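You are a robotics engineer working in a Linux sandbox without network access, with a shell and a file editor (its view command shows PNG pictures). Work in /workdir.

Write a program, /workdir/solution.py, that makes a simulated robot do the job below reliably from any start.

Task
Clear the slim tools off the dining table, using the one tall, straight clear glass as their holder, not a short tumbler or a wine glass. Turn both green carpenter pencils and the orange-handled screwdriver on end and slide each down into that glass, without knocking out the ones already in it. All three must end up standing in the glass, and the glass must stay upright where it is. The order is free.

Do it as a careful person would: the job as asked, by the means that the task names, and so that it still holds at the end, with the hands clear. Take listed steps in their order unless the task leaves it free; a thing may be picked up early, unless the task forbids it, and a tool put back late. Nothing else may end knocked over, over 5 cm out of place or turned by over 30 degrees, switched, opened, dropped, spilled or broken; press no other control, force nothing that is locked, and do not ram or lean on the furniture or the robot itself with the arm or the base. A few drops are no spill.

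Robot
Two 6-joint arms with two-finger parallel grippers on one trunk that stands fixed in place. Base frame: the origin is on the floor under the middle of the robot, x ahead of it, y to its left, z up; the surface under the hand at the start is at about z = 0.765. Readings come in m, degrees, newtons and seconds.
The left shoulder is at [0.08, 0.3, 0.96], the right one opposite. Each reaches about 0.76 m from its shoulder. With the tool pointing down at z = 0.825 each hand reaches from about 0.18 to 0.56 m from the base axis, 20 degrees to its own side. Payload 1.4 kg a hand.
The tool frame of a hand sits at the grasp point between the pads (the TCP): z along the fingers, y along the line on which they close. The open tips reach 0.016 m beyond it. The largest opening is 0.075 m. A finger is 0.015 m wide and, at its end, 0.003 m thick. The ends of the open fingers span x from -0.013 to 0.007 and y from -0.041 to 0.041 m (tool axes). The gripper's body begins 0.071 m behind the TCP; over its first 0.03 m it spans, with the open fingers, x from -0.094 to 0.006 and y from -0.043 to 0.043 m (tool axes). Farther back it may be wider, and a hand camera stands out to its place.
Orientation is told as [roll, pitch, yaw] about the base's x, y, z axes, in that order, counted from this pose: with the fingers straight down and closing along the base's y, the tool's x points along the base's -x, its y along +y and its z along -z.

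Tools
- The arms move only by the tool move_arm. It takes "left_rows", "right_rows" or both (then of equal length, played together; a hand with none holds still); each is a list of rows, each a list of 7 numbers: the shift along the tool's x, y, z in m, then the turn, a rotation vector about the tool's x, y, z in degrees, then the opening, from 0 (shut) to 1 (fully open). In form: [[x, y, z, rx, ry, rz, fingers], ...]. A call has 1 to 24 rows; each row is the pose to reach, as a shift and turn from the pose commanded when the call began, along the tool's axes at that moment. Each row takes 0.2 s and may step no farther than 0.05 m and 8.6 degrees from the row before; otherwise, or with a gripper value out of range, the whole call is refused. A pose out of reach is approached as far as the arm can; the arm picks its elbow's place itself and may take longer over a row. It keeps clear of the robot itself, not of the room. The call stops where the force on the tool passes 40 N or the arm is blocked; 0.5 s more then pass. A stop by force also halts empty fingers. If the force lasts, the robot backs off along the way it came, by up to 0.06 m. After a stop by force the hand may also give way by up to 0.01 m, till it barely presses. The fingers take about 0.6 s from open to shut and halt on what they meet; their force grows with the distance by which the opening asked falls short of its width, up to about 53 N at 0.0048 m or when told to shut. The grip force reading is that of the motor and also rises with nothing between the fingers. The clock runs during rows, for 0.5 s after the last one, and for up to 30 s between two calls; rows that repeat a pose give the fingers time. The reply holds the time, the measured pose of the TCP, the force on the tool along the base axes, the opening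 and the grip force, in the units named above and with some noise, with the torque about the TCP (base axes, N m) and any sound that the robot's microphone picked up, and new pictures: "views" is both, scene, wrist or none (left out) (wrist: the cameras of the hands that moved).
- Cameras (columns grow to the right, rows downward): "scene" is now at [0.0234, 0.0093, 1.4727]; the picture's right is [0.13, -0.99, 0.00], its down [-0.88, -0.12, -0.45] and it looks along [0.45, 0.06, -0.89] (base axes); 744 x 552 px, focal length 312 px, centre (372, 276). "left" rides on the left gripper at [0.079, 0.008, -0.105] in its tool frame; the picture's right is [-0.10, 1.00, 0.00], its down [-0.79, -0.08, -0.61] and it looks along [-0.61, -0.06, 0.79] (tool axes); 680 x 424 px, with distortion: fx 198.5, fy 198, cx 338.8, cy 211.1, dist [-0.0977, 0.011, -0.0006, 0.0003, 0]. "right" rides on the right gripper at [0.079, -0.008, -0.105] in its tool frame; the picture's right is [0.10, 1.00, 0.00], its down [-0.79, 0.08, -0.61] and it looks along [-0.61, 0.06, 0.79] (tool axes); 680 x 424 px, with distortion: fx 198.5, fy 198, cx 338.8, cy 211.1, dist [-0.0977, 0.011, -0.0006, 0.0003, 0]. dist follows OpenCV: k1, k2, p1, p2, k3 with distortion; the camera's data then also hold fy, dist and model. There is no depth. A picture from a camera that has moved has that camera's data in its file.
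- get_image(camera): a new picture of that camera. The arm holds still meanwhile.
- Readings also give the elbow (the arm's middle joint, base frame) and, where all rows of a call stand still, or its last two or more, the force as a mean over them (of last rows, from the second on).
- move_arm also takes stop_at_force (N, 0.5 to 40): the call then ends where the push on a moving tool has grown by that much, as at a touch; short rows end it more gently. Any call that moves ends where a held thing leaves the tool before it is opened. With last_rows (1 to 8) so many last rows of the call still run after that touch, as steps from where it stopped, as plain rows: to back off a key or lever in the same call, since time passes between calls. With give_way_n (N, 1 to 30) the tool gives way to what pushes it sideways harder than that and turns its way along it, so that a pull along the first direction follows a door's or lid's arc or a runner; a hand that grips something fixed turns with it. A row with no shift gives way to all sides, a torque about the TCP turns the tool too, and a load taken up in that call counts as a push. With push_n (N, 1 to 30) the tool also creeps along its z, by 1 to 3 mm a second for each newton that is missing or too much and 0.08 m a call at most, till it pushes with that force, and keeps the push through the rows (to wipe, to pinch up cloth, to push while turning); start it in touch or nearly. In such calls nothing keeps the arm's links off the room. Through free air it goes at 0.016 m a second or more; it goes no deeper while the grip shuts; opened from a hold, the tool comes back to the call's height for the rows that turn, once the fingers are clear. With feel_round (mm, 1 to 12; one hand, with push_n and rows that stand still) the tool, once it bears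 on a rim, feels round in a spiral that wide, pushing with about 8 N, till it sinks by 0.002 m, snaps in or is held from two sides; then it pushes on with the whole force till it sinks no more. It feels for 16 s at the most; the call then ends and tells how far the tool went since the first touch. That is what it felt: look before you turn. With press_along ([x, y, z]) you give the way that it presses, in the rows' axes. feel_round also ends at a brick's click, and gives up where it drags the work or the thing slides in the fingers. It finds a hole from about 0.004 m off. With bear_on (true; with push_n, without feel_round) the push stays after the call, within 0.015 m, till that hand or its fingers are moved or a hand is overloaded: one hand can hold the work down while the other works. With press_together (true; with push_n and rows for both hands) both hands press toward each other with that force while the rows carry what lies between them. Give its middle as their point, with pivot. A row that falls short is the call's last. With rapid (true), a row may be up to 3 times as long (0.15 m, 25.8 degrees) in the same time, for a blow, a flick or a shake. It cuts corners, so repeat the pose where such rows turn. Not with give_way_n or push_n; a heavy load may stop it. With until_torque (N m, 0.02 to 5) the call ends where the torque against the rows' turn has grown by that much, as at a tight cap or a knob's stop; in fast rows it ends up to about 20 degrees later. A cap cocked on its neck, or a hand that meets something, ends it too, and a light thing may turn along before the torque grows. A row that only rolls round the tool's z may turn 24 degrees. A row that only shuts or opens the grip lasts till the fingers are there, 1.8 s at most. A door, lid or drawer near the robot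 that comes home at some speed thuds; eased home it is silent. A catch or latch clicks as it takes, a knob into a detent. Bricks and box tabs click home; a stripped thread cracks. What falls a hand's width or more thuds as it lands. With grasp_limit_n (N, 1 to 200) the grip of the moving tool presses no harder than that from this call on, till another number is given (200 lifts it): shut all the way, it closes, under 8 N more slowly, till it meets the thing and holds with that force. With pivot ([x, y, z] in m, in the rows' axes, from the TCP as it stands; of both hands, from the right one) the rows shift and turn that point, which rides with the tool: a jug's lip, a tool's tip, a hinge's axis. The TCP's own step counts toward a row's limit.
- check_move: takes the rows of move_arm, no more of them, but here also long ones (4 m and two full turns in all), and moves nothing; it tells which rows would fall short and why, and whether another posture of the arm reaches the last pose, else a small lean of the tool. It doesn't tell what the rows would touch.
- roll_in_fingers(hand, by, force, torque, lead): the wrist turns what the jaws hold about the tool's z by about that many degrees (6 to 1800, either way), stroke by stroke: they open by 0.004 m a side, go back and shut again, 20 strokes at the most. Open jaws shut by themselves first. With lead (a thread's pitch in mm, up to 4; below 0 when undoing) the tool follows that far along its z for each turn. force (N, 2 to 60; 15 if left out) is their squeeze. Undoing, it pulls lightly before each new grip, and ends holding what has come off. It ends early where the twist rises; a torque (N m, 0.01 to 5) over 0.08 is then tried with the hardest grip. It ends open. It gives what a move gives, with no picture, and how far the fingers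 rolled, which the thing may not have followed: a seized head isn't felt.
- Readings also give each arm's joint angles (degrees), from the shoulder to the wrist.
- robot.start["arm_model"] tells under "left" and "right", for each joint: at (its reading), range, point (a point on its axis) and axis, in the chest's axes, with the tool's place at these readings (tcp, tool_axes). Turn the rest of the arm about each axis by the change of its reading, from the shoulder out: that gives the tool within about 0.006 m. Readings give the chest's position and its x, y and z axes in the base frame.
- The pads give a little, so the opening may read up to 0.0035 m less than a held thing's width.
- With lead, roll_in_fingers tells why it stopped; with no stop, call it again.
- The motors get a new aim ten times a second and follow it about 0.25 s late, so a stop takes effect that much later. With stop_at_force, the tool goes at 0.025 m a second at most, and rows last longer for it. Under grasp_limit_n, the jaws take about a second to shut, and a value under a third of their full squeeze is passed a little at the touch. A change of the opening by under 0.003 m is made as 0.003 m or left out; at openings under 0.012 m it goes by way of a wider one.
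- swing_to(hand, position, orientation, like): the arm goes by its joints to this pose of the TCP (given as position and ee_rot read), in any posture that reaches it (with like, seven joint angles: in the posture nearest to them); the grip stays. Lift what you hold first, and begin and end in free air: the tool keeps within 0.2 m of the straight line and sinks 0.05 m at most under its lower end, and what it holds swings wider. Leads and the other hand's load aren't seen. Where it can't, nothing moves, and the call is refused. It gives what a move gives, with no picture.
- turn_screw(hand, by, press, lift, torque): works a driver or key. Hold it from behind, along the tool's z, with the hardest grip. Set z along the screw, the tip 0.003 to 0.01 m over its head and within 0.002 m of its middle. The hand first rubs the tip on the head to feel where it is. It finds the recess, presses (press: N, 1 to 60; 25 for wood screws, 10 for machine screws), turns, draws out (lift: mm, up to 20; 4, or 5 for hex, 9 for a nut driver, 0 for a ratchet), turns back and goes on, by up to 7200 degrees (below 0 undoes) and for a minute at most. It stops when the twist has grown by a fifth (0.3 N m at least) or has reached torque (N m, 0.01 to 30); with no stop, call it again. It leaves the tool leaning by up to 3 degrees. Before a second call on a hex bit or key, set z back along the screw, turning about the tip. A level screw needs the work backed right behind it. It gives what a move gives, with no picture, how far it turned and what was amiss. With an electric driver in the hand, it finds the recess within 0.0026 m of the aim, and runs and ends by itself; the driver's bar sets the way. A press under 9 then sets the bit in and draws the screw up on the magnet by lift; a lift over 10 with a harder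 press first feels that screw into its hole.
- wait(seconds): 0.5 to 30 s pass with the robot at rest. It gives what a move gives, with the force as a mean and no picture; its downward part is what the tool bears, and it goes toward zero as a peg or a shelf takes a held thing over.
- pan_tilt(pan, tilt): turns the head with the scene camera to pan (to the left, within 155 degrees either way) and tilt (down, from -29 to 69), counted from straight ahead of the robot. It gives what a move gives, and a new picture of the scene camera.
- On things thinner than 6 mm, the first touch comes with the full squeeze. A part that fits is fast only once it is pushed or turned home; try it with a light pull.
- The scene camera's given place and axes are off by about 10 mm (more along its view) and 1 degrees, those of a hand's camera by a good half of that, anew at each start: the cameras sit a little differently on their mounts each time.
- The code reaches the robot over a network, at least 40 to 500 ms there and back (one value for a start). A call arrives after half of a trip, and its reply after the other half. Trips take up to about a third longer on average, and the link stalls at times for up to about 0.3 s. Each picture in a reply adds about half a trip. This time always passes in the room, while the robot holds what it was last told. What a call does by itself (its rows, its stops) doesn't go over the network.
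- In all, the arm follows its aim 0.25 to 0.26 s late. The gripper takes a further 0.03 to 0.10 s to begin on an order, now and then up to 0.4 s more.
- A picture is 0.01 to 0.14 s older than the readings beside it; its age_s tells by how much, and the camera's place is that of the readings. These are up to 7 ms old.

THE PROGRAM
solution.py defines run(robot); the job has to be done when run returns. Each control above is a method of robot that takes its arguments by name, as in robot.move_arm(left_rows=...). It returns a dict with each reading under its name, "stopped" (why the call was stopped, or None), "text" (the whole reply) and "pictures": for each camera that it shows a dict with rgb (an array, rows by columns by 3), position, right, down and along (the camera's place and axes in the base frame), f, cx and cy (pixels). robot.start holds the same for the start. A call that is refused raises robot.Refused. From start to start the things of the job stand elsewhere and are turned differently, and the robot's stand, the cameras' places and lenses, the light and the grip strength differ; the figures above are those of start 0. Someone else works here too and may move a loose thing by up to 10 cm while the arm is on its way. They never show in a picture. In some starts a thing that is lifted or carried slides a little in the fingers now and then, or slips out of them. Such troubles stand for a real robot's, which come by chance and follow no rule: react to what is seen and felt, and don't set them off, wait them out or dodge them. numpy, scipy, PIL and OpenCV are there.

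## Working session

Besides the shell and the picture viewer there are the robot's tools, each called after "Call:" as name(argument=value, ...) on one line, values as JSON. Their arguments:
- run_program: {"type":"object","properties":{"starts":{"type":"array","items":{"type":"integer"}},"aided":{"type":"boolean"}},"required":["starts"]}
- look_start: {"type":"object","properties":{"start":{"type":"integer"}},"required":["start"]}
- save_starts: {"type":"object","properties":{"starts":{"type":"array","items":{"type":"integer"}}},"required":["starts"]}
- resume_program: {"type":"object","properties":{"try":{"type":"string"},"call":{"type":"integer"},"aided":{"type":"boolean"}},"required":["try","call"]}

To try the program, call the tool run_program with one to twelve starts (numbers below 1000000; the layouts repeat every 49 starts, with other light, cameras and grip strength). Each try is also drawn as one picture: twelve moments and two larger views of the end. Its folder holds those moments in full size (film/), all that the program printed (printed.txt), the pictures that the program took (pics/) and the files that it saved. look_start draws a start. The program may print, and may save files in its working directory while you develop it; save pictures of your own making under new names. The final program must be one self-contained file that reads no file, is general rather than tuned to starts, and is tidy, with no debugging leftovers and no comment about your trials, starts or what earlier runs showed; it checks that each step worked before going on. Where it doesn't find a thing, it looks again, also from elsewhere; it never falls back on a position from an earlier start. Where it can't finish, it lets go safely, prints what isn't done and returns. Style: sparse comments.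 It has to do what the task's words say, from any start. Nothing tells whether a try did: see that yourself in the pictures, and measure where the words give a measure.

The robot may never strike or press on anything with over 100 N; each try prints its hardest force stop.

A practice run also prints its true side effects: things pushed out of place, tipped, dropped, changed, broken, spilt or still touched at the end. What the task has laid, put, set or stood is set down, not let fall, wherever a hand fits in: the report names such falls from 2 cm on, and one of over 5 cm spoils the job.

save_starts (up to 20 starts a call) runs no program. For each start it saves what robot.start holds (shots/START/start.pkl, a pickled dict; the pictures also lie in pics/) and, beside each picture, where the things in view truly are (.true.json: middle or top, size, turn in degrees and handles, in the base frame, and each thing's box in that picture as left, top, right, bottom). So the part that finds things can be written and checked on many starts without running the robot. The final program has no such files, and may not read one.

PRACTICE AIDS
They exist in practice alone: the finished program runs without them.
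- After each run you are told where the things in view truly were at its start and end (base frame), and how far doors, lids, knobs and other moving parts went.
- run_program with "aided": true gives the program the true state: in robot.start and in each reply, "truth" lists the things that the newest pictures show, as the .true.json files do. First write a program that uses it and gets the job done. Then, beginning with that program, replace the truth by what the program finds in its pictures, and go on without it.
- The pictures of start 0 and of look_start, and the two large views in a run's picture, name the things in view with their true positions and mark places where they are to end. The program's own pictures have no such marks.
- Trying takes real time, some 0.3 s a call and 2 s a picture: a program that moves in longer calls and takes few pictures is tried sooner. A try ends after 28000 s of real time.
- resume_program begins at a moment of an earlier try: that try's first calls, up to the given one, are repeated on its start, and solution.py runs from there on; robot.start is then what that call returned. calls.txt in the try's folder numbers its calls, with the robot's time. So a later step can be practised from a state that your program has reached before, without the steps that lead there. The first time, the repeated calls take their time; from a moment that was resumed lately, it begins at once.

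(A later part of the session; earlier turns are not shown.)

Call:
run_program(starts=[13,17,22,23,24,25,26,27,28,29], aided=true)

```text
start 13: the program ran to its end; ended at 350 s after 171 calls; force stops 0; side effects: none; picture: runs/014_start13/film.png
truly, at the start (base frame, m): carpenter pencil middle [0.321, -0.239, 0.768], turned -7.0 degrees; tall glass middle [0.459, -0.191, 0.84], turned 176.0 degrees; carpenter pencil middle [0.361, -0.41, 0.768], turned -164.0 degrees; cross screwdriver middle [0.265, 0.177, 0.78], turned 130.0 degrees; vegetable oil bottle middle [0.55, -0.536, 0.905], turned 101.0 degrees; lid middle [0.55, -0.536, 1.036], turned 101.0 degrees; elderflower bottle middle [0.55, -0.624, 0.918], turned 109.0 degrees; blue-rimmed plate middle [0.735, 0.15, 0.786], turned 89.0 degrees; blue-rimmed plate middle [0.734, 0.15, 0.78], turned 91.0 degrees; blue-rimmed plate middle [0.734, 0.151, 0.773], turned 91.0 degrees; lid middle [0.55, -0.624, 1.06], turned 109.0 degrees; bottle tray middle [0.55, -0.67, 0.775], turned 90.0 degrees; condiment bottle middle [0.55, -0.712, 0.885], turned 85.0 degrees; wine glass middle [0.788, -0.517, 0.852], turned 93.0 degrees
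truly, at the end (base frame, m): tall glass middle [0.459, -0.191, 0.84], turned 176.0 degrees; carpenter pencil middle [0.459, -0.186, 0.847], turned -122.0 degrees; cross screwdriver middle [0.453, -0.202, 0.877], turned -26.0 degrees
All three stand in the glass.

start 17: the program ran to its end; ended at 355 s after 158 calls; force stops 0; side effects: none; picture: runs/014_start17/film.png
truly, at the start (base frame, m): carpenter pencil middle [0.323, -0.011, 0.768], turned 65.0 degrees; tall glass middle [0.551, -0.037, 0.84], turned -82.0 degrees; carpenter pencil middle [0.289, -0.199, 0.768], turned 149.0 degrees; cross screwdriver middle [0.404, 0.155, 0.78], turned 43.0 degrees; vegetable oil bottle middle [0.6, -0.536, 0.905], turned 101.0 degrees; lid middle [0.6, -0.536, 1.036], turned 101.0 degrees; elderflower bottle middle [0.6, -0.624, 0.918], turned 109.0 degrees; lid middle [0.6, -0.624, 1.06], turned 109.0 degrees; blue-rimmed plate middle [0.785, 0.15, 0.786], turned 89.0 degrees; blue-rimmed plate middle [0.784, 0.15, 0.78], turned 91.0 degrees; blue-rimmed plate middle [0.784, 0.151, 0.773], turned 91.0 degrees; bottle tray middle [0.6, -0.67, 0.775], turned 90.0 degrees
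truly, at the end (base frame, m): carpenter pencil middle [0.55, -0.048, 0.847], turned 89.0 degrees; tall glass middle [0.551, -0.037, 0.84], turned -82.0 degrees; carpenter pencil middle [0.558, -0.028, 0.847], turned 171.0 degrees; cross screwdriver middle [0.542, -0.026, 0.879], turned -154.0 degrees
All three stand in the glass.

start 22: the program ran to its end; ended at 415 s after 204 calls; force stops 0; side effects: none; picture: runs/014_start22/film.png
truly, at the start (base frame, m): carpenter pencil middle [0.388, -0.159, 0.768], turned -112.0 degrees; tall glass middle [0.518, 0.003, 0.84], turned -104.0 degrees; carpenter pencil middle [0.352, -0.354, 0.768], turned -52.0 degrees; cross screwdriver middle [0.33, 0.358, 0.78], turned -125.0 degrees; vegetable oil bottle middle [0.6, -0.536, 0.905], turned 101.0 degrees; lid middle [0.6, -0.536, 1.036], turned 101.0 degrees; elderflower bottle middle [0.6, -0.624, 0.918], turned 109.0 degrees; lid middle [0.6, -0.624, 1.06], turned 109.0 degrees; blue-rimmed plate middle [0.785, 0.15, 0.786], turned 89.0 degrees; blue-rimmed plate middle [0.784, 0.15, 0.78], turned 91.0 degrees; blue-rimmed plate middle [0.784, 0.151, 0.773], turned 91.0 degrees; bottle tray middle [0.6, -0.67, 0.775], turned 90.0 degrees
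truly, at the end (base frame, m): carpenter pencil middle [0.519, 0.006, 0.847], turned -97.0 degrees; tall glass middle [0.516, -0.005, 0.84], turned -90.0 degrees; carpenter pencil middle [0.52, -0.005, 0.846], turned -166.0 degrees; cross screwdriver middle [0.508, -0.004, 0.877], turned -73.0 degrees
Setback: the left arm was stopped: stopped in row 6 (left hand): the held thing left the tool; the commanded pose is now the measured one
Setback: the screwdriver cannot be brought to the glass as it is held
Setback: the screwdriver cannot be brought to the glass as it is held
Setback: the screwdriver cannot be brought to the glass as it is held
All three stand in the glass.

start 23: the program ran to its end; ended at 452 s after 204 calls; force stops 0; side effects: none; picture: runs/014_start23/film.png
truly, at the start (base frame, m): carpenter pencil middle [0.369, -0.267, 0.768], turned 35.0 degrees; tall glass middle [0.519, -0.189, 0.84], turned 44.0 degrees; carpenter pencil middle [0.395, -0.384, 0.768], turned 0.0 degrees; cross screwdriver middle [0.41, 0.153, 0.78], turned 34.0 degrees; vegetable oil bottle middle [0.6, -0.586, 0.905], turned 101.0 degrees; lid middle [0.6, -0.586, 1.036], turned 101.0 degrees; elderflower bottle middle [0.6, -0.674, 0.918], turned 109.0 degrees; blue-rimmed plate middle [0.785, 0.1, 0.786], turned 89.0 degrees; blue-rimmed plate middle [0.784, 0.1, 0.78], turned 91.0 degrees
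truly, at the end (base frame, m): carpenter pencil middle [0.529, -0.189, 0.847], turned -165.0 degrees; tall glass middle [0.519, -0.189, 0.84], turned 44.0 degrees; carpenter pencil middle [0.521, -0.176, 0.847], turned -169.0 degrees; cross screwdriver middle [0.517, -0.193, 0.879], turned 153.0 degrees
All three stand in the glass.

start 24: the program ran to its end; ended at 832 s after 257 calls; force stops 0; side effects: none; picture: runs/014_start24/film.png
truly, at the start (base frame, m): carpenter pencil middle [0.475, -0.067, 0.768], turned -45.0 degrees; tall glass middle [0.517, 0.063, 0.84], turned -30.0 degrees; carpenter pencil middle [0.292, -0.197, 0.768], turned 170.0 degrees; cross screwdriver middle [0.738, 0.25, 0.78], turned 160.0 degrees; vegetable oil bottle middle [0.328, -0.52, 0.905], turned 56.0 degrees; elderflower bottle middle [0.266, -0.583, 0.918], turned 64.0 degrees; bottle tray middle [0.233, -0.615, 0.775], turned 45.0 degrees; wine glass middle [0.51, -0.675, 0.852], turned 48.0 degrees; condiment bottle middle [0.204, -0.645, 0.885], turned 40.0 degrees; tumbler middle [0.647, -0.632, 0.813], turned 51.0 degrees; tumbler middle [0.715, -0.572, 0.813], turned 51.0 degrees; wine glass middle [0.451, -0.733, 0.852], turned 47.0 degrees; tumbler middle [0.779, -0.505, 0.813], turned 47.0 degrees
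truly, at the end (base frame, m): carpenter pencil middle [0.519, 0.066, 0.847], turned -111.0 degrees; tall glass middle [0.517, 0.063, 0.84], turned -30.0 degrees; carpenter pencil middle [0.521, 0.073, 0.847], turned -78.0 degrees; cross screwdriver middle [0.738, 0.25, 0.78], turned 160.0 degrees; lid middle [0.328, -0.52, 1.036], turned 56.0 degrees; lid middle [0.266, -0.583, 1.06], turned 64.0 degrees
Setback: the screwdriver is no longer where it was
Setback: no grip on the pencil is within reach
Setback: the screwdriver is no longer where it was
Setback: no grip on the pencil is within reach
Setback: no grip on the pencil is within reach
Setback: no grip on the pencil is within reach
Setback: no grip on the pencil is within reach
Setback: the screwdriver is no longer where it was
Setback: the screwdriver is no longer where it was
Setback: the screwdriver is no longer where it was
Not done: 1 pencil and 1 screwdriver not in the glass

start 25: the program ran to its end; ended at 456 s after 220 calls; force stops 0; side effects: none; picture: runs/014_start25/film.png
truly, at the start (base frame, m): carpenter pencil middle [0.482, -0.232, 0.768], turned 170.0 degrees; tall glass middle [0.502, -0.021, 0.84], turned 13.0 degrees; carpenter pencil middle [0.34, -0.415, 0.768], turned 63.0 degrees; cross screwdriver middle [0.53, 0.186, 0.78], turned -137.0 degrees; vegetable oil bottle middle [0.6, -0.536, 0.905], turned 101.0 degrees; lid middle [0.6, -0.536, 1.036], turned 101.0 degrees; elderflower bottle middle [0.6, -0.624, 0.918], turned 109.0 degrees; lid middle [0.6, -0.624, 1.06], turned 109.0 degrees; blue-rimmed plate middle [0.785, 0.15, 0.786], turned 89.0 degrees; blue-rimmed plate middle [0.784, 0.15, 0.78], turned 91.0 degrees; blue-rimmed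 plate middle [0.784, 0.151, 0.773], turned 91.0 degrees; bottle tray middle [0.6, -0.67, 0.775], turned 90.0 degrees
truly, at the end (base frame, m): tall glass middle [0.502, -0.021, 0.84], turned 13.0 degrees; cross screwdriver middle [0.495, -0.023, 0.877], turned -46.0 degrees
Setback: the pencil is no longer where it was
Setback: the hand did not get over the pencil
All three stand in the glass.

start 26: the program ran to its end; ended at 497 s after 252 calls; force stops 0; side effects: none; picture: runs/014_start26/film.png
truly, at the start (base frame, m): carpenter pencil middle [0.325, -0.17, 0.768], turned 171.0 degrees; tall glass middle [0.578, -0.059, 0.84], turned -179.0 degrees; carpenter pencil middle [0.418, -0.375, 0.768], turned 144.0 degrees; cross screwdriver middle [0.367, 0.058, 0.78], turned 2.0 degrees; vegetable oil bottle middle [0.6, -0.486, 0.905], turned 101.0 degrees; lid middle [0.6, -0.486, 1.036], turned 101.0 degrees; elderflower bottle middle [0.6, -0.574, 0.918], turned 109.0 degrees; lid middle [0.6, -0.574, 1.06], turned 109.0 degrees; bottle tray middle [0.6, -0.62, 0.775], turned 90.0 degrees; condiment bottle middle [0.6, -0.662, 0.885], turned 85.0 degrees; blue-rimmed plate middle [0.785, 0.2, 0.786], turned 89.0 degrees; blue-rimmed plate middle [0.784, 0.2, 0.78], turned 91.0 degrees; blue-rimmed plate middle [0.784, 0.201, 0.773], turned 91.0 degrees; lid middle [0.6, -0.662, 0.996], turned 85.0 degrees
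truly, at the end (base frame, m): carpenter pencil middle [0.579, -0.049, 0.847], turned -104.0 degrees; tall glass middle [0.578, -0.059, 0.84], turned -179.0 degrees; carpenter pencil middle [0.592, -0.056, 0.847], turned -97.0 degrees; cross screwdriver middle [0.583, -0.067, 0.879], turned -122.0 degrees
Setback: the right arm was stopped: stopped in row 6 (right hand): the held thing left the tool; the commanded pose is now the measured one
Setback: the screwdriver did not slide down
Setback: the screwdriver did not slide down
Setback: the screwdriver did not slide down
Setback: the right arm was stopped: it fell short
Setback: the right arm was stopped: it fell short
All three stand in the glass.

start 27: the program ran to its end; ended at 496 s after 221 calls; force stops 0; side effects: none; picture: runs/014_start27/film.png
truly, at the start (base frame, m): carpenter pencil middle [0.385, -0.407, 0.768], turned -163.0 degrees; tall glass middle [0.326, -0.211, 0.84], turned 55.0 degrees; carpenter pencil middle [0.442, -0.562, 0.768], turned -111.0 degrees; cross screwdriver middle [0.498, -0.042, 0.78], turned -171.0 degrees; vegetable oil bottle middle [0.6, -0.586, 0.905], turned 101.0 degrees; lid middle [0.6, -0.586, 1.036], turned 101.0 degrees; elderflower bottle middle [0.6, -0.674, 0.918], turned 109.0 degrees; blue-rimmed plate middle [0.785, 0.1, 0.786], turned 89.0 degrees; blue-rimmed plate middle [0.784, 0.1, 0.78], turned 91.0 degrees
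truly, at the end (base frame, m): carpenter pencil middle [0.333, -0.203, 0.847], turned -120.0 degrees; tall glass middle [0.326, -0.211, 0.84], turned 55.0 degrees; carpenter pencil middle [0.323, -0.204, 0.847], turned -91.0 degrees; cross screwdriver middle [0.32, -0.22, 0.878], turned -63.0 degrees
Setback: the screwdriver is no longer where it was
Setback: the screwdriver is no longer where it was
Setback: the right arm was stopped: stopped in row 5 (right hand): the held thing left the tool; the commanded pose is now the measured one
All three stand in the glass.

start 28: the program ran to its end; ended at 487 s after 215 calls; force stops 0; side effects: none; picture: runs/014_start28/film.png
truly, at the start (base frame, m): carpenter pencil middle [0.336, 0.129, 0.768], turned 19.0 degrees; tall glass middle [0.318, 0.24, 0.84], turned -39.0 degrees; carpenter pencil middle [0.567, 0.122, 0.768], turned 73.0 degrees; cross screwdriver middle [0.207, 0.518, 0.78], turned -5.0 degrees; blue-rimmed plate middle [0.414, 0.697, 0.786], turned 134.0 degrees; blue-rimmed plate middle [0.413, 0.696, 0.78], turned 136.0 degrees; blue-rimmed plate middle [0.413, 0.697, 0.773], turned 136.0 degrees; tumbler middle [0.687, 0.602, 0.813], turned 136.0 degrees; tumbler middle [0.753, 0.532, 0.813], turned 137.0 degrees; vegetable oil bottle middle [0.768, 0.081, 0.905], turned 146.0 degrees
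truly, at the end (base frame, m): carpenter pencil middle [0.318, 0.251, 0.846], turned -23.0 degrees; tall glass middle [0.318, 0.24, 0.84], turned -39.0 degrees; carpenter pencil middle [0.312, 0.241, 0.847], turned -36.0 degrees; cross screwdriver middle [0.324, 0.245, 0.877], turned -96.0 degrees
All three stand in the glass.

start 29: the program ran to its end; ended at 600 s after 257 calls; force stops 0; side effects: none; picture: runs/014_start29/film.png
truly, at the start (base frame, m): carpenter pencil middle [0.233, -0.13, 0.768], turned -102.0 degrees; tall glass middle [0.321, -0.195, 0.84], turned -148.0 degrees; carpenter pencil middle [0.225, -0.384, 0.768], turned 123.0 degrees; cross screwdriver middle [0.526, 0.05, 0.78], turned 171.0 degrees; blue-rimmed plate middle [0.626, -0.414, 0.786], turned 44.0 degrees; blue-rimmed plate middle [0.625, -0.413, 0.78], turned 46.0 degrees; blue-rimmed plate middle [0.626, -0.413, 0.773], turned 46.0 degrees; tumbler middle [0.531, -0.687, 0.813], turned 46.0 degrees
truly, at the end (base frame, m): carpenter pencil middle [0.322, -0.204, 0.847], turned 51.0 degrees; tall glass middle [0.321, -0.195, 0.84], turned -147.0 degrees; carpenter pencil middle [0.327, -0.182, 0.847], turned -166.0 degrees; cross screwdriver middle [0.316, -0.185, 0.879], turned -36.0 degrees
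Setback: the right arm was stopped: stopped in row 5 (right hand): the held thing left the tool; the commanded pose is now the measured one
Setback: the screwdriver is no longer where it was
Setback: the screwdriver is no longer where it was
Setback: the screwdriver is no longer where it was
Setback: the left arm was stopped: stopped in row 5 (left hand): the held thing left the tool; the commanded pose is now the measured one
All three stand in the glass.
```

```bash
cd /workdir; ls; ls dev src; wc -l src/*.py; ls -d */ | head -50
```

```text
dev
log.txt
pics
runs
shots
solution.py
src
src_v1
start0
dev:
a.png
b.png
build.py
cache
common.py
crops.py
exp1.py
exp1_body.py
exp2.py
exp3.py
exp4.py
exp5.py
fit1.py
k0.py
kin.py
lg.sh
list.py
obs.pkl
replay.py
shadow.py
sheet.py
t1.py
t10.py
t11.py
t12.py
t13.py
t14.py
t15.py
t16.py
t2.py
t3.py
t4.py
t5.py
t6.py
t7.py
t8.py
t9.py
tops.py
trace.py
vis.py
x16.py

src:
p0_head.py
p1_kin.py
p2_vis.py
p3_est.py
p4_room.py
p5_arm.py
p6_plan.py
p7_job.py
   61 src/p0_head.py
  100 src/p1_kin.py
  304 src/p2_vis.py
  111 src/p3_est.py
  149 src/p4_room.py
   56 src/p5_arm.py
  232 src/p6_plan.py
  631 src/p7_job.py
 1644 total
dev/
pics/
runs/
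shots/
src/
src_v1/
start0/
```

```bash
cd /workdir; cat src/p7_job.py
```

```text
# The job

class Tool:
    """A tool on the table. Its state in the belief is the middle of its marks and its heading."""

    def __init__(self, kind, name):
        self.kind, self.name, self.shape = kind, name, SHAPES[kind]
        self.sure, self.tries = 0.0, 0

    def line(self, state):
        """Butt and way."""
        x, y, heading = np.moveaxis(state[self.name], -1, 0)
        return vector(x, y, TABLE + self.shape.height) - np.mean(self.shape.marks) * level(heading), level(heading)

    def marks(self, state):
        butt, way = self.line(state)
        return [butt + along * way for along in self.shape.marks]

    def ends(self, state):
        butt, way = self.line(state)
        return butt, butt + self.shape.length * way


Carried = namedtuple("Carried", "arm kind plan tried")
NOISE = {"pencil": (0.0006, 0.0012), "screwdriver": (0.0012, 0.003)}
HELD_NOISE = {"pencil": (0.0006, 0.0015), "screwdriver": (0.0012, 0.004)}
PLAY = {"pencil": (0.007, 0.002, 0.0005, 0.2, 0.015), "screwdriver": (0.007, 0.003, 0.0015, 0.2, 0.06)}
EMPTY = 0.0015


class Job:
    def __init__(self, robot):
        self.robot = robot
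        self.arms = {hand: Arm(robot, hand) for hand in SIDE}
        self.belief = Belief(robot.start)
        self.room = Room(self.belief)
        self.planner = Planner(self.belief, self.room)
        self.first_views = [View(robot.start, hand, self.arms) for hand in SIDE]
        self.tools, self.names = [], 0
        self.stowed = dict.fromkeys(SHAPES, 0)
        self.contents, self.recount = [], 0
        self.views, self.rims = [], []
        self.calibrated = set()
        self.pan = 0.0
        self.carried, self.setbacks = None, 0

    # Looking

    def picture(self, camera, pan=None):
        if pan is None:
            reply = self.robot.get_image(camera=camera)
        else:
            self.pan, reply = pan, self.robot.pan_tilt(pan=float(pan), tilt=62.0)
        trace_note(reply)
        return self.belief.correct(View(reply, camera, self.arms))

    def head_picture(self, point):
        pan = np.clip(np.degrees(np.arctan2(point[1], point[0])), -80, 80)
        return self.picture("scene", pan if abs(pan - self.pan) > 25 else None)

    def notice(self, view):
        """Takes in a picture; returns the names of the things that it shows."""
        if view.camera in SIDE and view.width[view.camera] > 0.07:
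            self.see_fingers(view)
        seen = {"glass"} if self.room.glass is not None and self.see_glass(view) else set()
        for kind in SHAPES:
            seen |= self.see_lying(self.belief.correct(view), kind)
        self.belief.correct(view)
        self.refresh()
        trace_belief(self, view.camera, seen)
        return seen

    def refresh(self):
        self.room.rods = {tool.name: (*tool.ends(self.belief), tool.shape.width / 2 - 0.007) for tool in self.tools}
        if self.room.glass is not None:
            self.room.glass = vector(*self.belief["glass"], 0)

    def see_fingers(self, view):
        hand = view.camera
        for side in (1, -1):
            def tip(state):
                place, axes = self.belief.tool_pose(hand, view.q[hand], state)
                return place + axes @ (0.005, side * (view.width[hand] / 2 + 0.0015), 0.017)
            pixel = find_fingertip(view, self.belief.correct(view).project(tip(self.belief)))
            if pixel is not None:
                surprise = self.belief.update(self.belief.point_misfit(view, pixel, tip, 1.5), 12)
                trace("   fingertip", side, surprise)

    def see_glass(self, view, least=0.35):
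        rim = vector(*self.belief["glass"], RIM)
        if unit(self.belief.correct(view).eye - rim)[2] < 0.35:
            return False
        rims = [(score, at) for score, at in find_rims(view, rim - 0.125, rim + 0.125, least) if view.shows(at)]

        def misfit(at):
            noise = np.hypot(0.6, 0.001 * view.focal[0] / np.linalg.norm(at - view.eye))
            return self.belief.point_misfit(view, view.project(at), lambda s: vector(*s["glass"].T, RIM), noise)

        for score, at in rims:
            surprise = self.belief.update(misfit(at), 20) if score > 0.7 * rims[0][0] else np.inf
            trace("   rim", view.camera, score, ((at - rim) * 1000).round(1), surprise)
            if surprise < 20:
                return True
        rims = [(score, at) for score, at in rims if self.room.lookup(self.room.prisms[1][0], at) > 0]
        if rims and rims[0][0] > 0.5 and view.shows(rim) and not hidden(view, rim):
            trace("   GLASS MOVED")
            self.belief.reset("glass", rims[0][1][:2], 0.1)
            self.belief.update(misfit(rims[0][1]))
            return True
        return False

    def see_lying(self, view, kind):
        sightings = [s for s in find_lying(view, kind) if self.may_lie(view, s)]
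        tools = [tool for tool in self.tools if tool.kind == kind]

        def match(tool, sighting, gate):
            marks = tool.marks(self.belief)
            if to_segment(sighting.marks.mean(0), *marks) > 0.09:
                return np.inf
            agree = np.sign((sighting.marks[1] - sighting.marks[0]) @ (marks[1] - marks[0]) + 1e-12)
            order = slice(None, None, int(agree))
            surprise = self.belief.update(self.belief.rod_misfit(
                view, view.project(sighting.marks)[order], sighting.clear[order], tool.marks, NOISE[kind]), gate)
            if surprise < gate:
                tool.sure += agree * sighting.sure * 0.3 / np.linalg.norm(marks[0] - view.eye)
                if tool.sure < 0:
                    tool.sure *= -1
                    self.belief[tool.name][2] += np.pi
            return surprise + 4 * np.sum(~sighting.clear)

        seen, used = set(), set()
        pairs = [(match(tool, s, 0), i, j) for i, tool in enumerate(tools) for j, s in enumerate(sightings)]
        for first, i, j in sorted(pairs):
            if tools[i].name not in seen and j not in used and first < 100 and match(tools[i], sightings[j], 25) < 25:
                seen.add(tools[i].name)
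                used.add(j)
        trace("   lying", kind, [(s.marks.mean(0)[:2].round(3), is_whole(s), round(float(s.sure), 1)) for s in sightings], [(round(float(p), 1), i, j) for p, i, j in pairs if p < np.inf])
        for j, sighting in enumerate(sightings):
            middle, way = sighting.marks.mean(0), sighting.marks[1] - sighting.marks[0]
            if j in used or not is_whole(sighting):
                continue
            unseen = sorted((t for t in tools if t.name not in seen),
                            key=lambda t: np.linalg.norm(self.belief[t.name][:2] - middle[:2]))
            moved = unseen and np.linalg.norm(self.belief[unseen[0].name][:2] - middle[:2]) < 0.14
            if moved and (len(tools) + self.stowed[kind] >= SHAPES[kind].count or self.in_view(view, unseen[0])):
                tool = unseen[0]
            elif len(tools) < SHAPES[kind].count:
                self.names += 1
                tool = Tool(kind, f"{kind} {self.names}")
                tools.append(tool)
                self.tools.append(tool)
            else:
                continue
            trace("   PLACED", tool.name, middle)
            tool.sure = 0.0
            self.belief.reset(tool.name, [*middle[:2], np.arctan2(way[1], way[0])], [0.1, 0.1, 0.5])
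            match(tool, sighting, np.inf)
            seen.add(tool.name)
        return seen

    def may_lie(self, view, sighting):
        if self.room.lookup(self.room.inland, sighting.marks).min() < -0.06:
            return False
        in_glass = any(self.stowed.values()) and behind_glass(view, sighting.marks, self.room.glass, self.room.glass_top)
        return not np.all(in_glass) and self.room.lookup(self.room.prisms[0][0], sighting.marks).max() > 0.01

    def in_view(self, view, tool):
        marks = np.array(tool.marks(self.belief))
        return view.shows(marks).all() and not hidden(view, marks).any()

    def survey(self):
        """With the arms out of the way, maps the table and finds the tools that lie on it."""
        for arm in self.arms.values():
            self.park(arm)
        views = self.views = [self.picture("scene", pan) for pan in (40, -40, 0)]
        self.room.scan(views)
        if not self.room.prisms:
            self.room.furnish(views[-1], [], [])
        if self.room.glass_top > RIM:
            self.stowed["screwdriver"] = int(any(shows_handle(view, self.room.glass) for view in views))
            self.room.glass_top = self.room.glass_top if self.stowed["screwdriver"] else RIM
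        seen = set().union(*(self.notice(view) for view in views[::-1]))
        self.tools = [t for t in self.tools if t.name in seen or not any(self.in_view(view, t) for view in views)]
        self.stowed["pencil"] = min(self.stowed["pencil"], SHAPES["pencil"].count - len(self.lying("pencil")))
        while self.first_views:
            self.notice(self.first_views.pop())
        self.map_room()
        if "glass" not in seen and not self.stowed["screwdriver"]:
            self.find_glass()

    def map_room(self):
        views = [self.belief.correct(view) for view in self.views]
        self.room.scan(views)
        self.rims = []
        for score, at in find_rims(views[-1], (0.1, -0.8), (1.0, 0.8)):
            if self.room.lookup(self.room.inland, at) > -0.05 and not hidden(views[-1], at, 0):
                self.rims.append((score, at))
        glass = self.room.glass
        others = [at for score, at in self.rims if score > 0.4 and (glass is None or np.hypot(*(at - glass)[:2]) > 0.06)]
        self.room.furnish(views[-1], [tool.ends(self.belief) for tool in self.tools], others)
        self.refresh()
        trace_room(self)

    def find_glass(self):
        """The glass is a lone rim near the robot that has the right size from above, too."""
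        def rank(rim):
            neighbours = sum(np.linalg.norm(at - rim[1]) < 0.14 for _, at in self.rims) - 1
            return 0.2 * min(neighbours, 2) + np.linalg.norm(rim[1][:2]) - 0.6 * rim[0]

        pixels = [self.views[-1].project(at) for _, at in sorted(self.rims, key=rank)[:4]]
        for pixel in pixels:
            at = Plane(self.belief.correct(self.views[-1]), RIM * UP, UP).points(pixel)
            self.belief.reset("glass", at[:2], 0.1)
            self.room.glass = at * (1, 1, 0)
            self.see_glass(self.views[-1], 0.25)
            self.map_room()
            try:
                view = self.look_down(None, vector(*self.belief["glass"], RIM), 0.22)
            except Trouble:
                continue
            self.notice(view)
            rim = vector(*self.belief["glass"], RIM)
            if find_rims(view, rim - 0.015, rim + 0.015, 0.45):
                return
        self.room.glass = None
        raise Trouble("the tall glass was not found")

    def look_down(self, hand, target, distance):
        """A picture of target from above, by this hand or by the one that gets there best."""
        options = {h: self.planner.viewpoint(h, self.arms[h].q, target, distance) for h in ([hand] if hand else SIDE)}
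        hand = min(options, key=lambda h: options[h][1])
        if not np.isfinite(options[hand][1]):
            raise Trouble("no place to look from")
        self.travel(self.arms[hand], options[hand][0], WIDEST)
        return self.picture(hand)

    def calibrate(self, hand, point):
        """Two looks from above teach where this hand and its camera truly are."""
        if hand not in self.calibrated:
            self.calibrated.add(hand)
            for target, distance in ((point, 0.36), (vector(*self.belief["glass"], RIM), 0.24)):
                try:
                    self.notice(self.look_down(hand, target, distance))
                except Trouble as trouble:
                    trace("   no look", trouble)
                    continue
            self.map_room()

    def look_into_glass(self, most):
        view = self.look_down(None, vector(*self.belief["glass"], RIM), 0.22)
        if "glass" in self.notice(view):
            self.contents = find_standing(view, self.room.glass, min(most, SHAPES["pencil"].count))
            self.stowed["pencil"] = max(len(self.contents), self.stowed["pencil"])

    def search(self, kind):
        """Looks over the table with the hand cameras for a tool that the head does not see."""
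        for x, y in ((0.2, -0.52), (0.2, 0.52), (0.4, -0.3), (0.4, 0.3), (0.3, 0), (0.6, 0), (0.55, -0.5), (0.55, 0.5)):
            target = vector(x, y, TABLE)
            if self.room.lookup(self.room.inland, target) > -0.1:
                try:
                    self.notice(self.look_down(None, target, 0.36))
                except Trouble:
                    continue
                if self.lying(kind):
                    break
        self.map_room()

    def lying(self, kind):
        return [tool for tool in self.tools if tool.kind == kind]

    # Moving

    def park(self, arm):
        if np.abs(arm.q - PARKED).max() > 0.1:
            arm.follow(self.room.route(arm.hand, arm.q, PARKED, max(arm.width, arm.opening)))

    def travel(self, arm, goal, opening=None, load=()):
        for other in self.arms.values():
            if other is not arm:
                self.park(other)
        if opening is not None:
            arm.opening = opening
        arm.follow(self.room.route(arm.hand, arm.q, goal, max(arm.width, arm.opening), load))
        self.belief.loosen(arm.hand + " offset", 0.003)

    def pose(self, arm):
        return self.belief.tool_pose(arm.hand, arm.q)

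    def glide(self, arm, place, axes=None, pace=0.7, in_air=True):
        """Moves the hand in a straight line; returns by how much it missed the place."""
        start, start_axes = self.pose(arm)
        swing = Rotation.from_matrix(start_axes.T @ (start_axes if axes is None else axes)).as_rotvec()
        share = np.linspace(0, 1, 9)[1:, None]
        path, slack = self.belief.solve(arm.hand, start + share * (place - start),
                                        start_axes @ Rotation.from_rotvec(share * swing).as_matrix())
        if slack.min() < -0.05:
            raise Trouble(f"the {arm.hand} hand cannot reach there")
        arm.follow(path, pace, in_air)
        return self.pose(arm)[0] - place

    def withdraw(self, arm, shift):
        """Moves away by shift, or rises by the shoulder where that is out of reach."""
        place, axes = self.pose(arm)
        if self.belief.solve(arm.hand, place + shift, axes)[1] > 0.01:
            self.glide(arm, place + shift)
        else:
            reach = max(np.linalg.norm((place - mount(arm.hand))[:2]), 0.2)
            arm.follow([arm.q - np.eye(6)[1] * shift[2] / reach], 0.7)

    def touch_table(self, arm, place, axes):
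        """Lowers the hand in small steps till it no longer follows."""
        before = np.inf
        for depth in np.arange(0, 0.025, 0.003):
            lag = self.glide(arm, place - depth * UP, axes, 0.4, in_air=False)[2]
< truncated lines 315-316 >
...         if lag > max(0.003, before + 0.0018):
                return
            before = lag
        raise Trouble("the table was not felt")

    # Handling

    def hold(self, state=None):
        return Hold(self.carried.kind, (state or self.belief)["hold"])

    def foot(self):
        place, axes = self.pose(self.carried.arm)
        return place + axes @ self.hold().foot()[0]

    def check_grip(self):
        if self.carried.arm.width < EMPTY:
            raise Trouble(f"the {self.carried.kind} is not in the fingers")

    def approach(self, tool):
        """Brings a hand over the tool, looking on the way, and returns the plan that holds there."""
        plan = NO_PLAN
        for _ in range(8):
            plan = self.planner.plan(tool, *tool.line(self.belief), plan)
            trace("PLAN", tool.name, plan)
            if not np.isfinite(plan.cost):
                raise Trouble(f"no grip on the {tool.kind} is within reach")
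            arm = self.arms[plan.hand]
            if plan.hand not in self.calibrated:
                self.calibrate(plan.hand, tool.marks(self.belief)[0])
                continue
            goal = self.belief.solve(arm.hand, *grip_pose(tool.kind, plan.grip, *tool.line(self.belief), HOVER))[0]
            if self.pose(arm)[0][2] > RIM + 0.1:
                path = self.room.route(arm.hand, arm.q, goal, WIDEST)
                high = np.nonzero(forward(arm.hand, path)[0][:, 2] > RIM + 0.09)[0]
                self.travel(arm, path[min(high.max(initial=0) + 1, len(path) - 1)], WIDEST)
                self.notice(self.head_picture(tool.marks(self.belief)[0]))
                self.notice(self.picture(arm.hand))
                continue
            self.travel(arm, goal, jaw_gap(tool.kind, plan.grip))
            if tool.name not in self.notice(self.picture(arm.hand)):
                self.planner.failed[plan.hand, plan.grip] += 0.7
                raise Trouble(f"the {tool.kind} is no longer where it was")
            place, axes = grip_pose(tool.kind, plan.grip, *tool.line(self.belief), HOVER)
            cost = self.planner.gripping(arm.hand, tool.kind, plan.grip,
                                         *(v[None] for v in tool.line(self.belief)), [tool.name])[0][0]
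            here, here_axes = self.pose(arm)
            if np.isfinite(cost) and np.linalg.norm(place - here) < 0.02 and axes[:, 0] @ here_axes[:, 0] > 0.97:
                return plan
        raise Trouble(f"the hand did not get over the {tool.kind}")

    def pick(self, tool, plan):
        arm, kind = self.arms[plan.hand], tool.kind
        for _ in range(4):
            self.glide(arm, *grip_pose(kind, plan.grip, *tool.line(self.belief), 0.018))
            seen = self.notice(self.picture(arm.hand))
            place, axes = grip_pose(kind, plan.grip, *tool.line(self.belief))
            off = np.linalg.norm((place - self.pose(arm)[0])[:2])
            if tool.name not in seen or off > 0.02:
                raise Trouble(f"the {kind} is no longer where it was")
            if off < 0.004:
                break
        self.touch_table(arm, place, axes)
        self.belief.reset("hold", Hold.of(kind, *tool.line(self.belief), *self.pose(arm)).state,
                          [0.003, 0.002, 0.001, 0.04, 0.015])
        self.carried, self.setbacks = Carried(arm, kind, plan, []), 0
        self.planner.failed[plan.hand, plan.grip] += 0.7
        self.tools.remove(tool)
        self.refresh()
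        arm.grip(0)
        trace_hold(self)
        self.check_grip()
        self.withdraw(arm, HOVER * UP)
        self.check_grip()

    def held_sightings(self, view):
        """A measurement for each thing in the picture that may be the held tool."""
        arm, kind = self.carried[:2]
        shape = SHAPES[kind]
        alongs = np.array(shape.marks if kind == "pencil" else (shape.marks[1], shape.length))

        def marks(state):
            place, axes = self.belief.tool_pose(arm.hand, view.q[arm.hand], state)
            return [place + apply(axes, self.hold(state).point(along)) for along in alongs]

        def among_pencils(points):
            return behind_glass(view, points, self.room.glass) & (self.stowed["pencil"] > 0)

        a, b = marks(self.belief)
        way, sight = unit(b - a), a - self.belief.correct(view).eye
        plane = Plane(view, a, unit(sight - (sight @ way) * way), among_pencils if kind == "pencil" else None)
        for sighting in find_pencils(plane) if kind == "pencil" else find_blades(plane, way):
            astray = to_segment(sighting.marks.mean(0), a, b) if kind == "pencil" else np.linalg.norm(sighting.marks[0] - a)
            if astray < 0.05:
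                order = slice(None, None, 1 if (sighting.marks[1] - sighting.marks[0]) @ way > 0 else -1)
                ends = sighting.marks[order]
                clear = sighting.clear[order] & ~hidden(view, ends, 0) & ~among_pencils(ends)
                clear[0] |= kind == "screwdriver"
                clear &= np.abs(alongs - self.hold().state[0]) > 0.025
                trace("   held", view.camera, clear, ((ends - [a, b]) * 1000).round(0).tolist())
                yield self.belief.rod_misfit(view, view.project(ends), clear, marks, HELD_NOISE[kind])

    def see_held(self, views):
        """Measures how the tool lies in the hand, first by its line, then by its marks; returns if it was seen."""
        def take(misfit, part, gate=14):
            return self.belief.update(lambda state: misfit(state)[:, part], gate)

        line, marks, taken = slice(0, 2), slice(2, None), []
        for options in [list(self.held_sightings(view)) for view in views]:
            best = min(options, key=lambda misfit: take(misfit, line, 0), default=None)
            trace("    fit line", [round(take(m, line, 0), 1) for m in options])
            if best and take(best, line) < 14:
                taken.append(best)
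        for misfit in taken:
            trace("    fit marks", round(take(misfit, marks, 0), 1))
            take(misfit, marks)
        trace_hold(self)
        return bool(taken)

    def look_at_work(self, play):
        """Looks at the glass and at the held tool, which may have slid by play; returns if each was seen."""
        self.check_grip()
        views = [self.picture(self.carried.arm.hand), self.head_picture(self.room.glass)]
        views.reverse()
        glass = any([self.see_glass(view) for view in views])
        self.refresh()
        self.belief.loosen("hold", play * np.array(PLAY[self.carried.kind]))
        held = self.see_held(views)
        trace_belief(self, "both", (glass, held))
        return glass, held

    def lay_down(self):
        """Sets the held tool down on bare table, where it can be taken well."""
        arm, kind, plan, _ = self.carried
        target, grip = plan.target, self.hold().grip(plan.grip)
        if target is None or self.setbacks:
            places = self.planner.better_places(kind, self.pose(arm)[0])
            cost, target = self.planner.laying(arm.hand, kind, grip, arm.q, places)
            if not np.isfinite(cost):
                raise Trouble(f"there is no place to lay the {kind} down")
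        self.travel(arm, self.belief.solve(arm.hand, *grip_pose(kind, grip, *target, HOVER))[0], load=self.hold().load())
        self.look_at_work(1)
        grip = self.hold().grip(grip)
        self.glide(arm, *grip_pose(kind, grip, *target, 0.015))
        self.check_grip()
        self.touch_table(arm, *grip_pose(kind, grip, *target))
        self.let_go(jaw_gap(kind, grip))
        self.withdraw(arm, HOVER * UP)

    def let_go(self, opening):
        arm, self.carried = self.carried.arm, None
        if not self.setbacks:
            self.planner.failed.clear()
        arm.grip(opening)

    def bring_to_glass(self):
        """Turns the held tool on end beside the glass's mouth; returns the hand's heading."""
        arm, kind = self.carried[:2]
        blind, seen = np.zeros(len(HEADINGS)), False
        for _ in range(6):
            cost, q = self.planner.standing(arm.hand, self.hold())
            cost += blind + 0.3 * np.abs(q - arm.q).max(-1)
            best = cost.argmin()
            trace("   heading", np.degrees(HEADINGS[best]), cost[best])
            if not np.isfinite(cost[best]):
                raise Trouble(f"the {kind} cannot be brought to the glass as it is held")
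            shift = np.linalg.norm(forward(arm.hand, q[best])[0] - forward(arm.hand, arm.q)[0])
            if seen and shift < 0.03 and self.foot()[2] > RIM + 0.015:
                return HEADINGS[best]
            self.travel(arm, q[best], load=self.hold().load())
            seen = all(self.look_at_work(1))
            blind += 2 * (not seen) * (np.cos(HEADINGS - HEADINGS[best]) > 0.85)
        raise Trouble(f"the {kind} or the glass is not in sight")

    def stand_in_glass(self):
        """Slides the held tool down into the glass along its own length and leaves it there."""
        arm, kind, _, tried = self.carried
        heading = self.bring_to_glass()
        foot, top = self.planner.entry(arm.hand, self.hold(), heading, self.contents, tried)
        down = unit(foot - top)

        def on_line(height):
            return self.room.glass + foot + down * (height - foot[2]) / down[2]

        def go(height):
            return self.glide(arm, *self.hold().upright(on_line(height), heading, down), 0.5)[2]

        def check():
            lost = not self.look_at_work(0.3)[1] and self.foot()[2] > RIM
            if lost or np.linalg.norm(self.foot() - on_line(self.foot()[2])) > 0.02:
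                raise Trouble(f"the {kind} is not in line with the glass")

        go(RIM + OVER_RIM)
        check()
        height = RIM + 0.014
        go(height)
        tried.append(top)
        while height > (bottom := max(lowest_foot(self.hold(), foot, heading, down), GLASS_FLOOR - 0.008)) + 0.001:
            before, height, droop = height, max(height - 0.012, bottom), arm.droop
            lag = go(height)
            trace("   down", height, lag * 1000)
            if lag > 0.0045 and height > GLASS_FLOOR + 0.004:
                lag = go(height)
                trace("   down again", height, lag * 1000)
            trace_hold(self)
            self.check_grip()
            if lag > 0.0045:
                arm.droop = droop
                self.glide(arm, *self.pose(arm), in_air=False)
                break
            if height < RIM - 0.045 <= before:
                check()
        trace("   RELEASE at", (self.foot()[2] - GLASS_FLOOR) * 1000)
        if self.foot()[2] > max(bottom, GLASS_FLOOR) + (0.012 if len(tried) < 3 else 0.03):
            if kind == "screwdriver" and self.contents and self.foot()[2] < RIM - 0.08:
                # The handle rests on a pencil: rocking it tips that pencil toward the wall.
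                nearest = min((end for _, end in self.contents), key=lambda end: np.linalg.norm(end - top))
                rocked = unit(down - 0.13 * unit(nearest - top + 1e-6))
                self.glide(arm, *self.hold().upright(self.foot() - 0.003 * UP, heading, rocked), 0.4, in_air=False)
                self.withdraw(arm, 0.015 * UP)
            go(RIM + OVER_RIM)
            raise Trouble(f"the {kind} did not slide down")
        self.left_at_glass()
        self.stowed[kind] += 1
        self.let_go(arm.width + 0.011)
        self.withdraw(arm, (0.03 if kind == "pencil" else 0.01) * UP)
            arm.grip(WIDEST)
        self.withdraw(arm, 0.04 * UP - 0.07 * level(heading))

    def left_at_glass(self):
        """Notes that the carried tool may now stand in the glass."""
        if self.carried.kind == "pencil":
            self.recount = self.stowed["pencil"] + 1
        else:
            self.room.glass_top = GLASS_FLOOR + SHAPES["screwdriver"].length

    def back_off(self):
        """After a setback, finds out if the tool is still held and lifts the hands clear."""
        self.setbacks += 1
        if self.carried:
            self.carried.arm.grip(0)
            if self.carried.arm.width < EMPTY:
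                if np.linalg.norm((self.foot() - self.room.glass)[:2]) < 0.08:
                    self.left_at_glass()
                self.let_go(0.025)
        for arm in self.arms.values():
            lowest = self.foot() if self.carried and arm is self.carried.arm else self.pose(arm)[0]
            at_glass = self.room.glass is not None and np.linalg.norm((lowest - self.room.glass)[:2]) < 0.06
            rise = (self.room.glass_top + OVER_RIM if at_glass else TABLE + HOVER) - lowest[2]
            if rise > 0.01:
                self.withdraw(arm, rise * UP)

    # The whole

    def unfold(self):
        for arm in self.arms.values():
            raised = arm.q + np.radians([0, -15, 0, 5, 0, 0])
            arm.follow([raised, np.r_[raised[0], PARKED[1:]], PARKED])

    def next_tool(self):
        """Pencils go first, for the screwdriver's handle would be in the fingers' way."""
        for kind, shape in SHAPES.items():
            if not self.stowed["screwdriver"]:
                if self.stowed[kind] < shape.count and not self.lying(kind):
                    self.search(kind)
                tools = [tool for tool in self.lying(kind) if tool.tries < 5]
                if tools:
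                    return min(tools, key=lambda tool: tool.tries + np.linalg.norm(self.belief[tool.name][:2]))
        return None

    def step(self):
        """Does what is due next; returns True when nothing is."""
        if self.carried:
            if self.carried.plan.target or self.setbacks >= 3:
                self.lay_down()
            else:
                self.stand_in_glass()
            return False
        most, self.recount = self.recount, 0
        if most:
            self.look_into_glass(most)
        self.survey()
        tool = self.next_tool()
        if tool:
            tool.tries += 1
            self.pick(tool, self.approach(tool))
        return tool is None

    def attempt(self, action):
        try:
            return action()
        except (Trouble, self.robot.Refused) as trouble:
            print("Setback:", trouble)
            trace("SETBACK", trouble)
            if action != self.back_off:
                self.attempt(self.back_off)
            return False

    def work(self):
        self.attempt(self.unfold)
        for _ in range(45):
            if self.attempt(self.step):
                break
        for _ in range(3):
            if self.carried:
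                self.attempt(self.lay_down)
        for arm in self.arms.values():
            self.attempt(lambda: self.park(arm))
        undone = [f"{shape.count - self.stowed[kind]} {kind}" for kind, shape in SHAPES.items()
                  if self.stowed[kind] < shape.count]
        print("Not done: " + " and ".join(undone) + " not in the glass" if undone else "All three stand in the glass.")


def run(robot):
    trace_note(robot.start)
    Job(robot).work()
```

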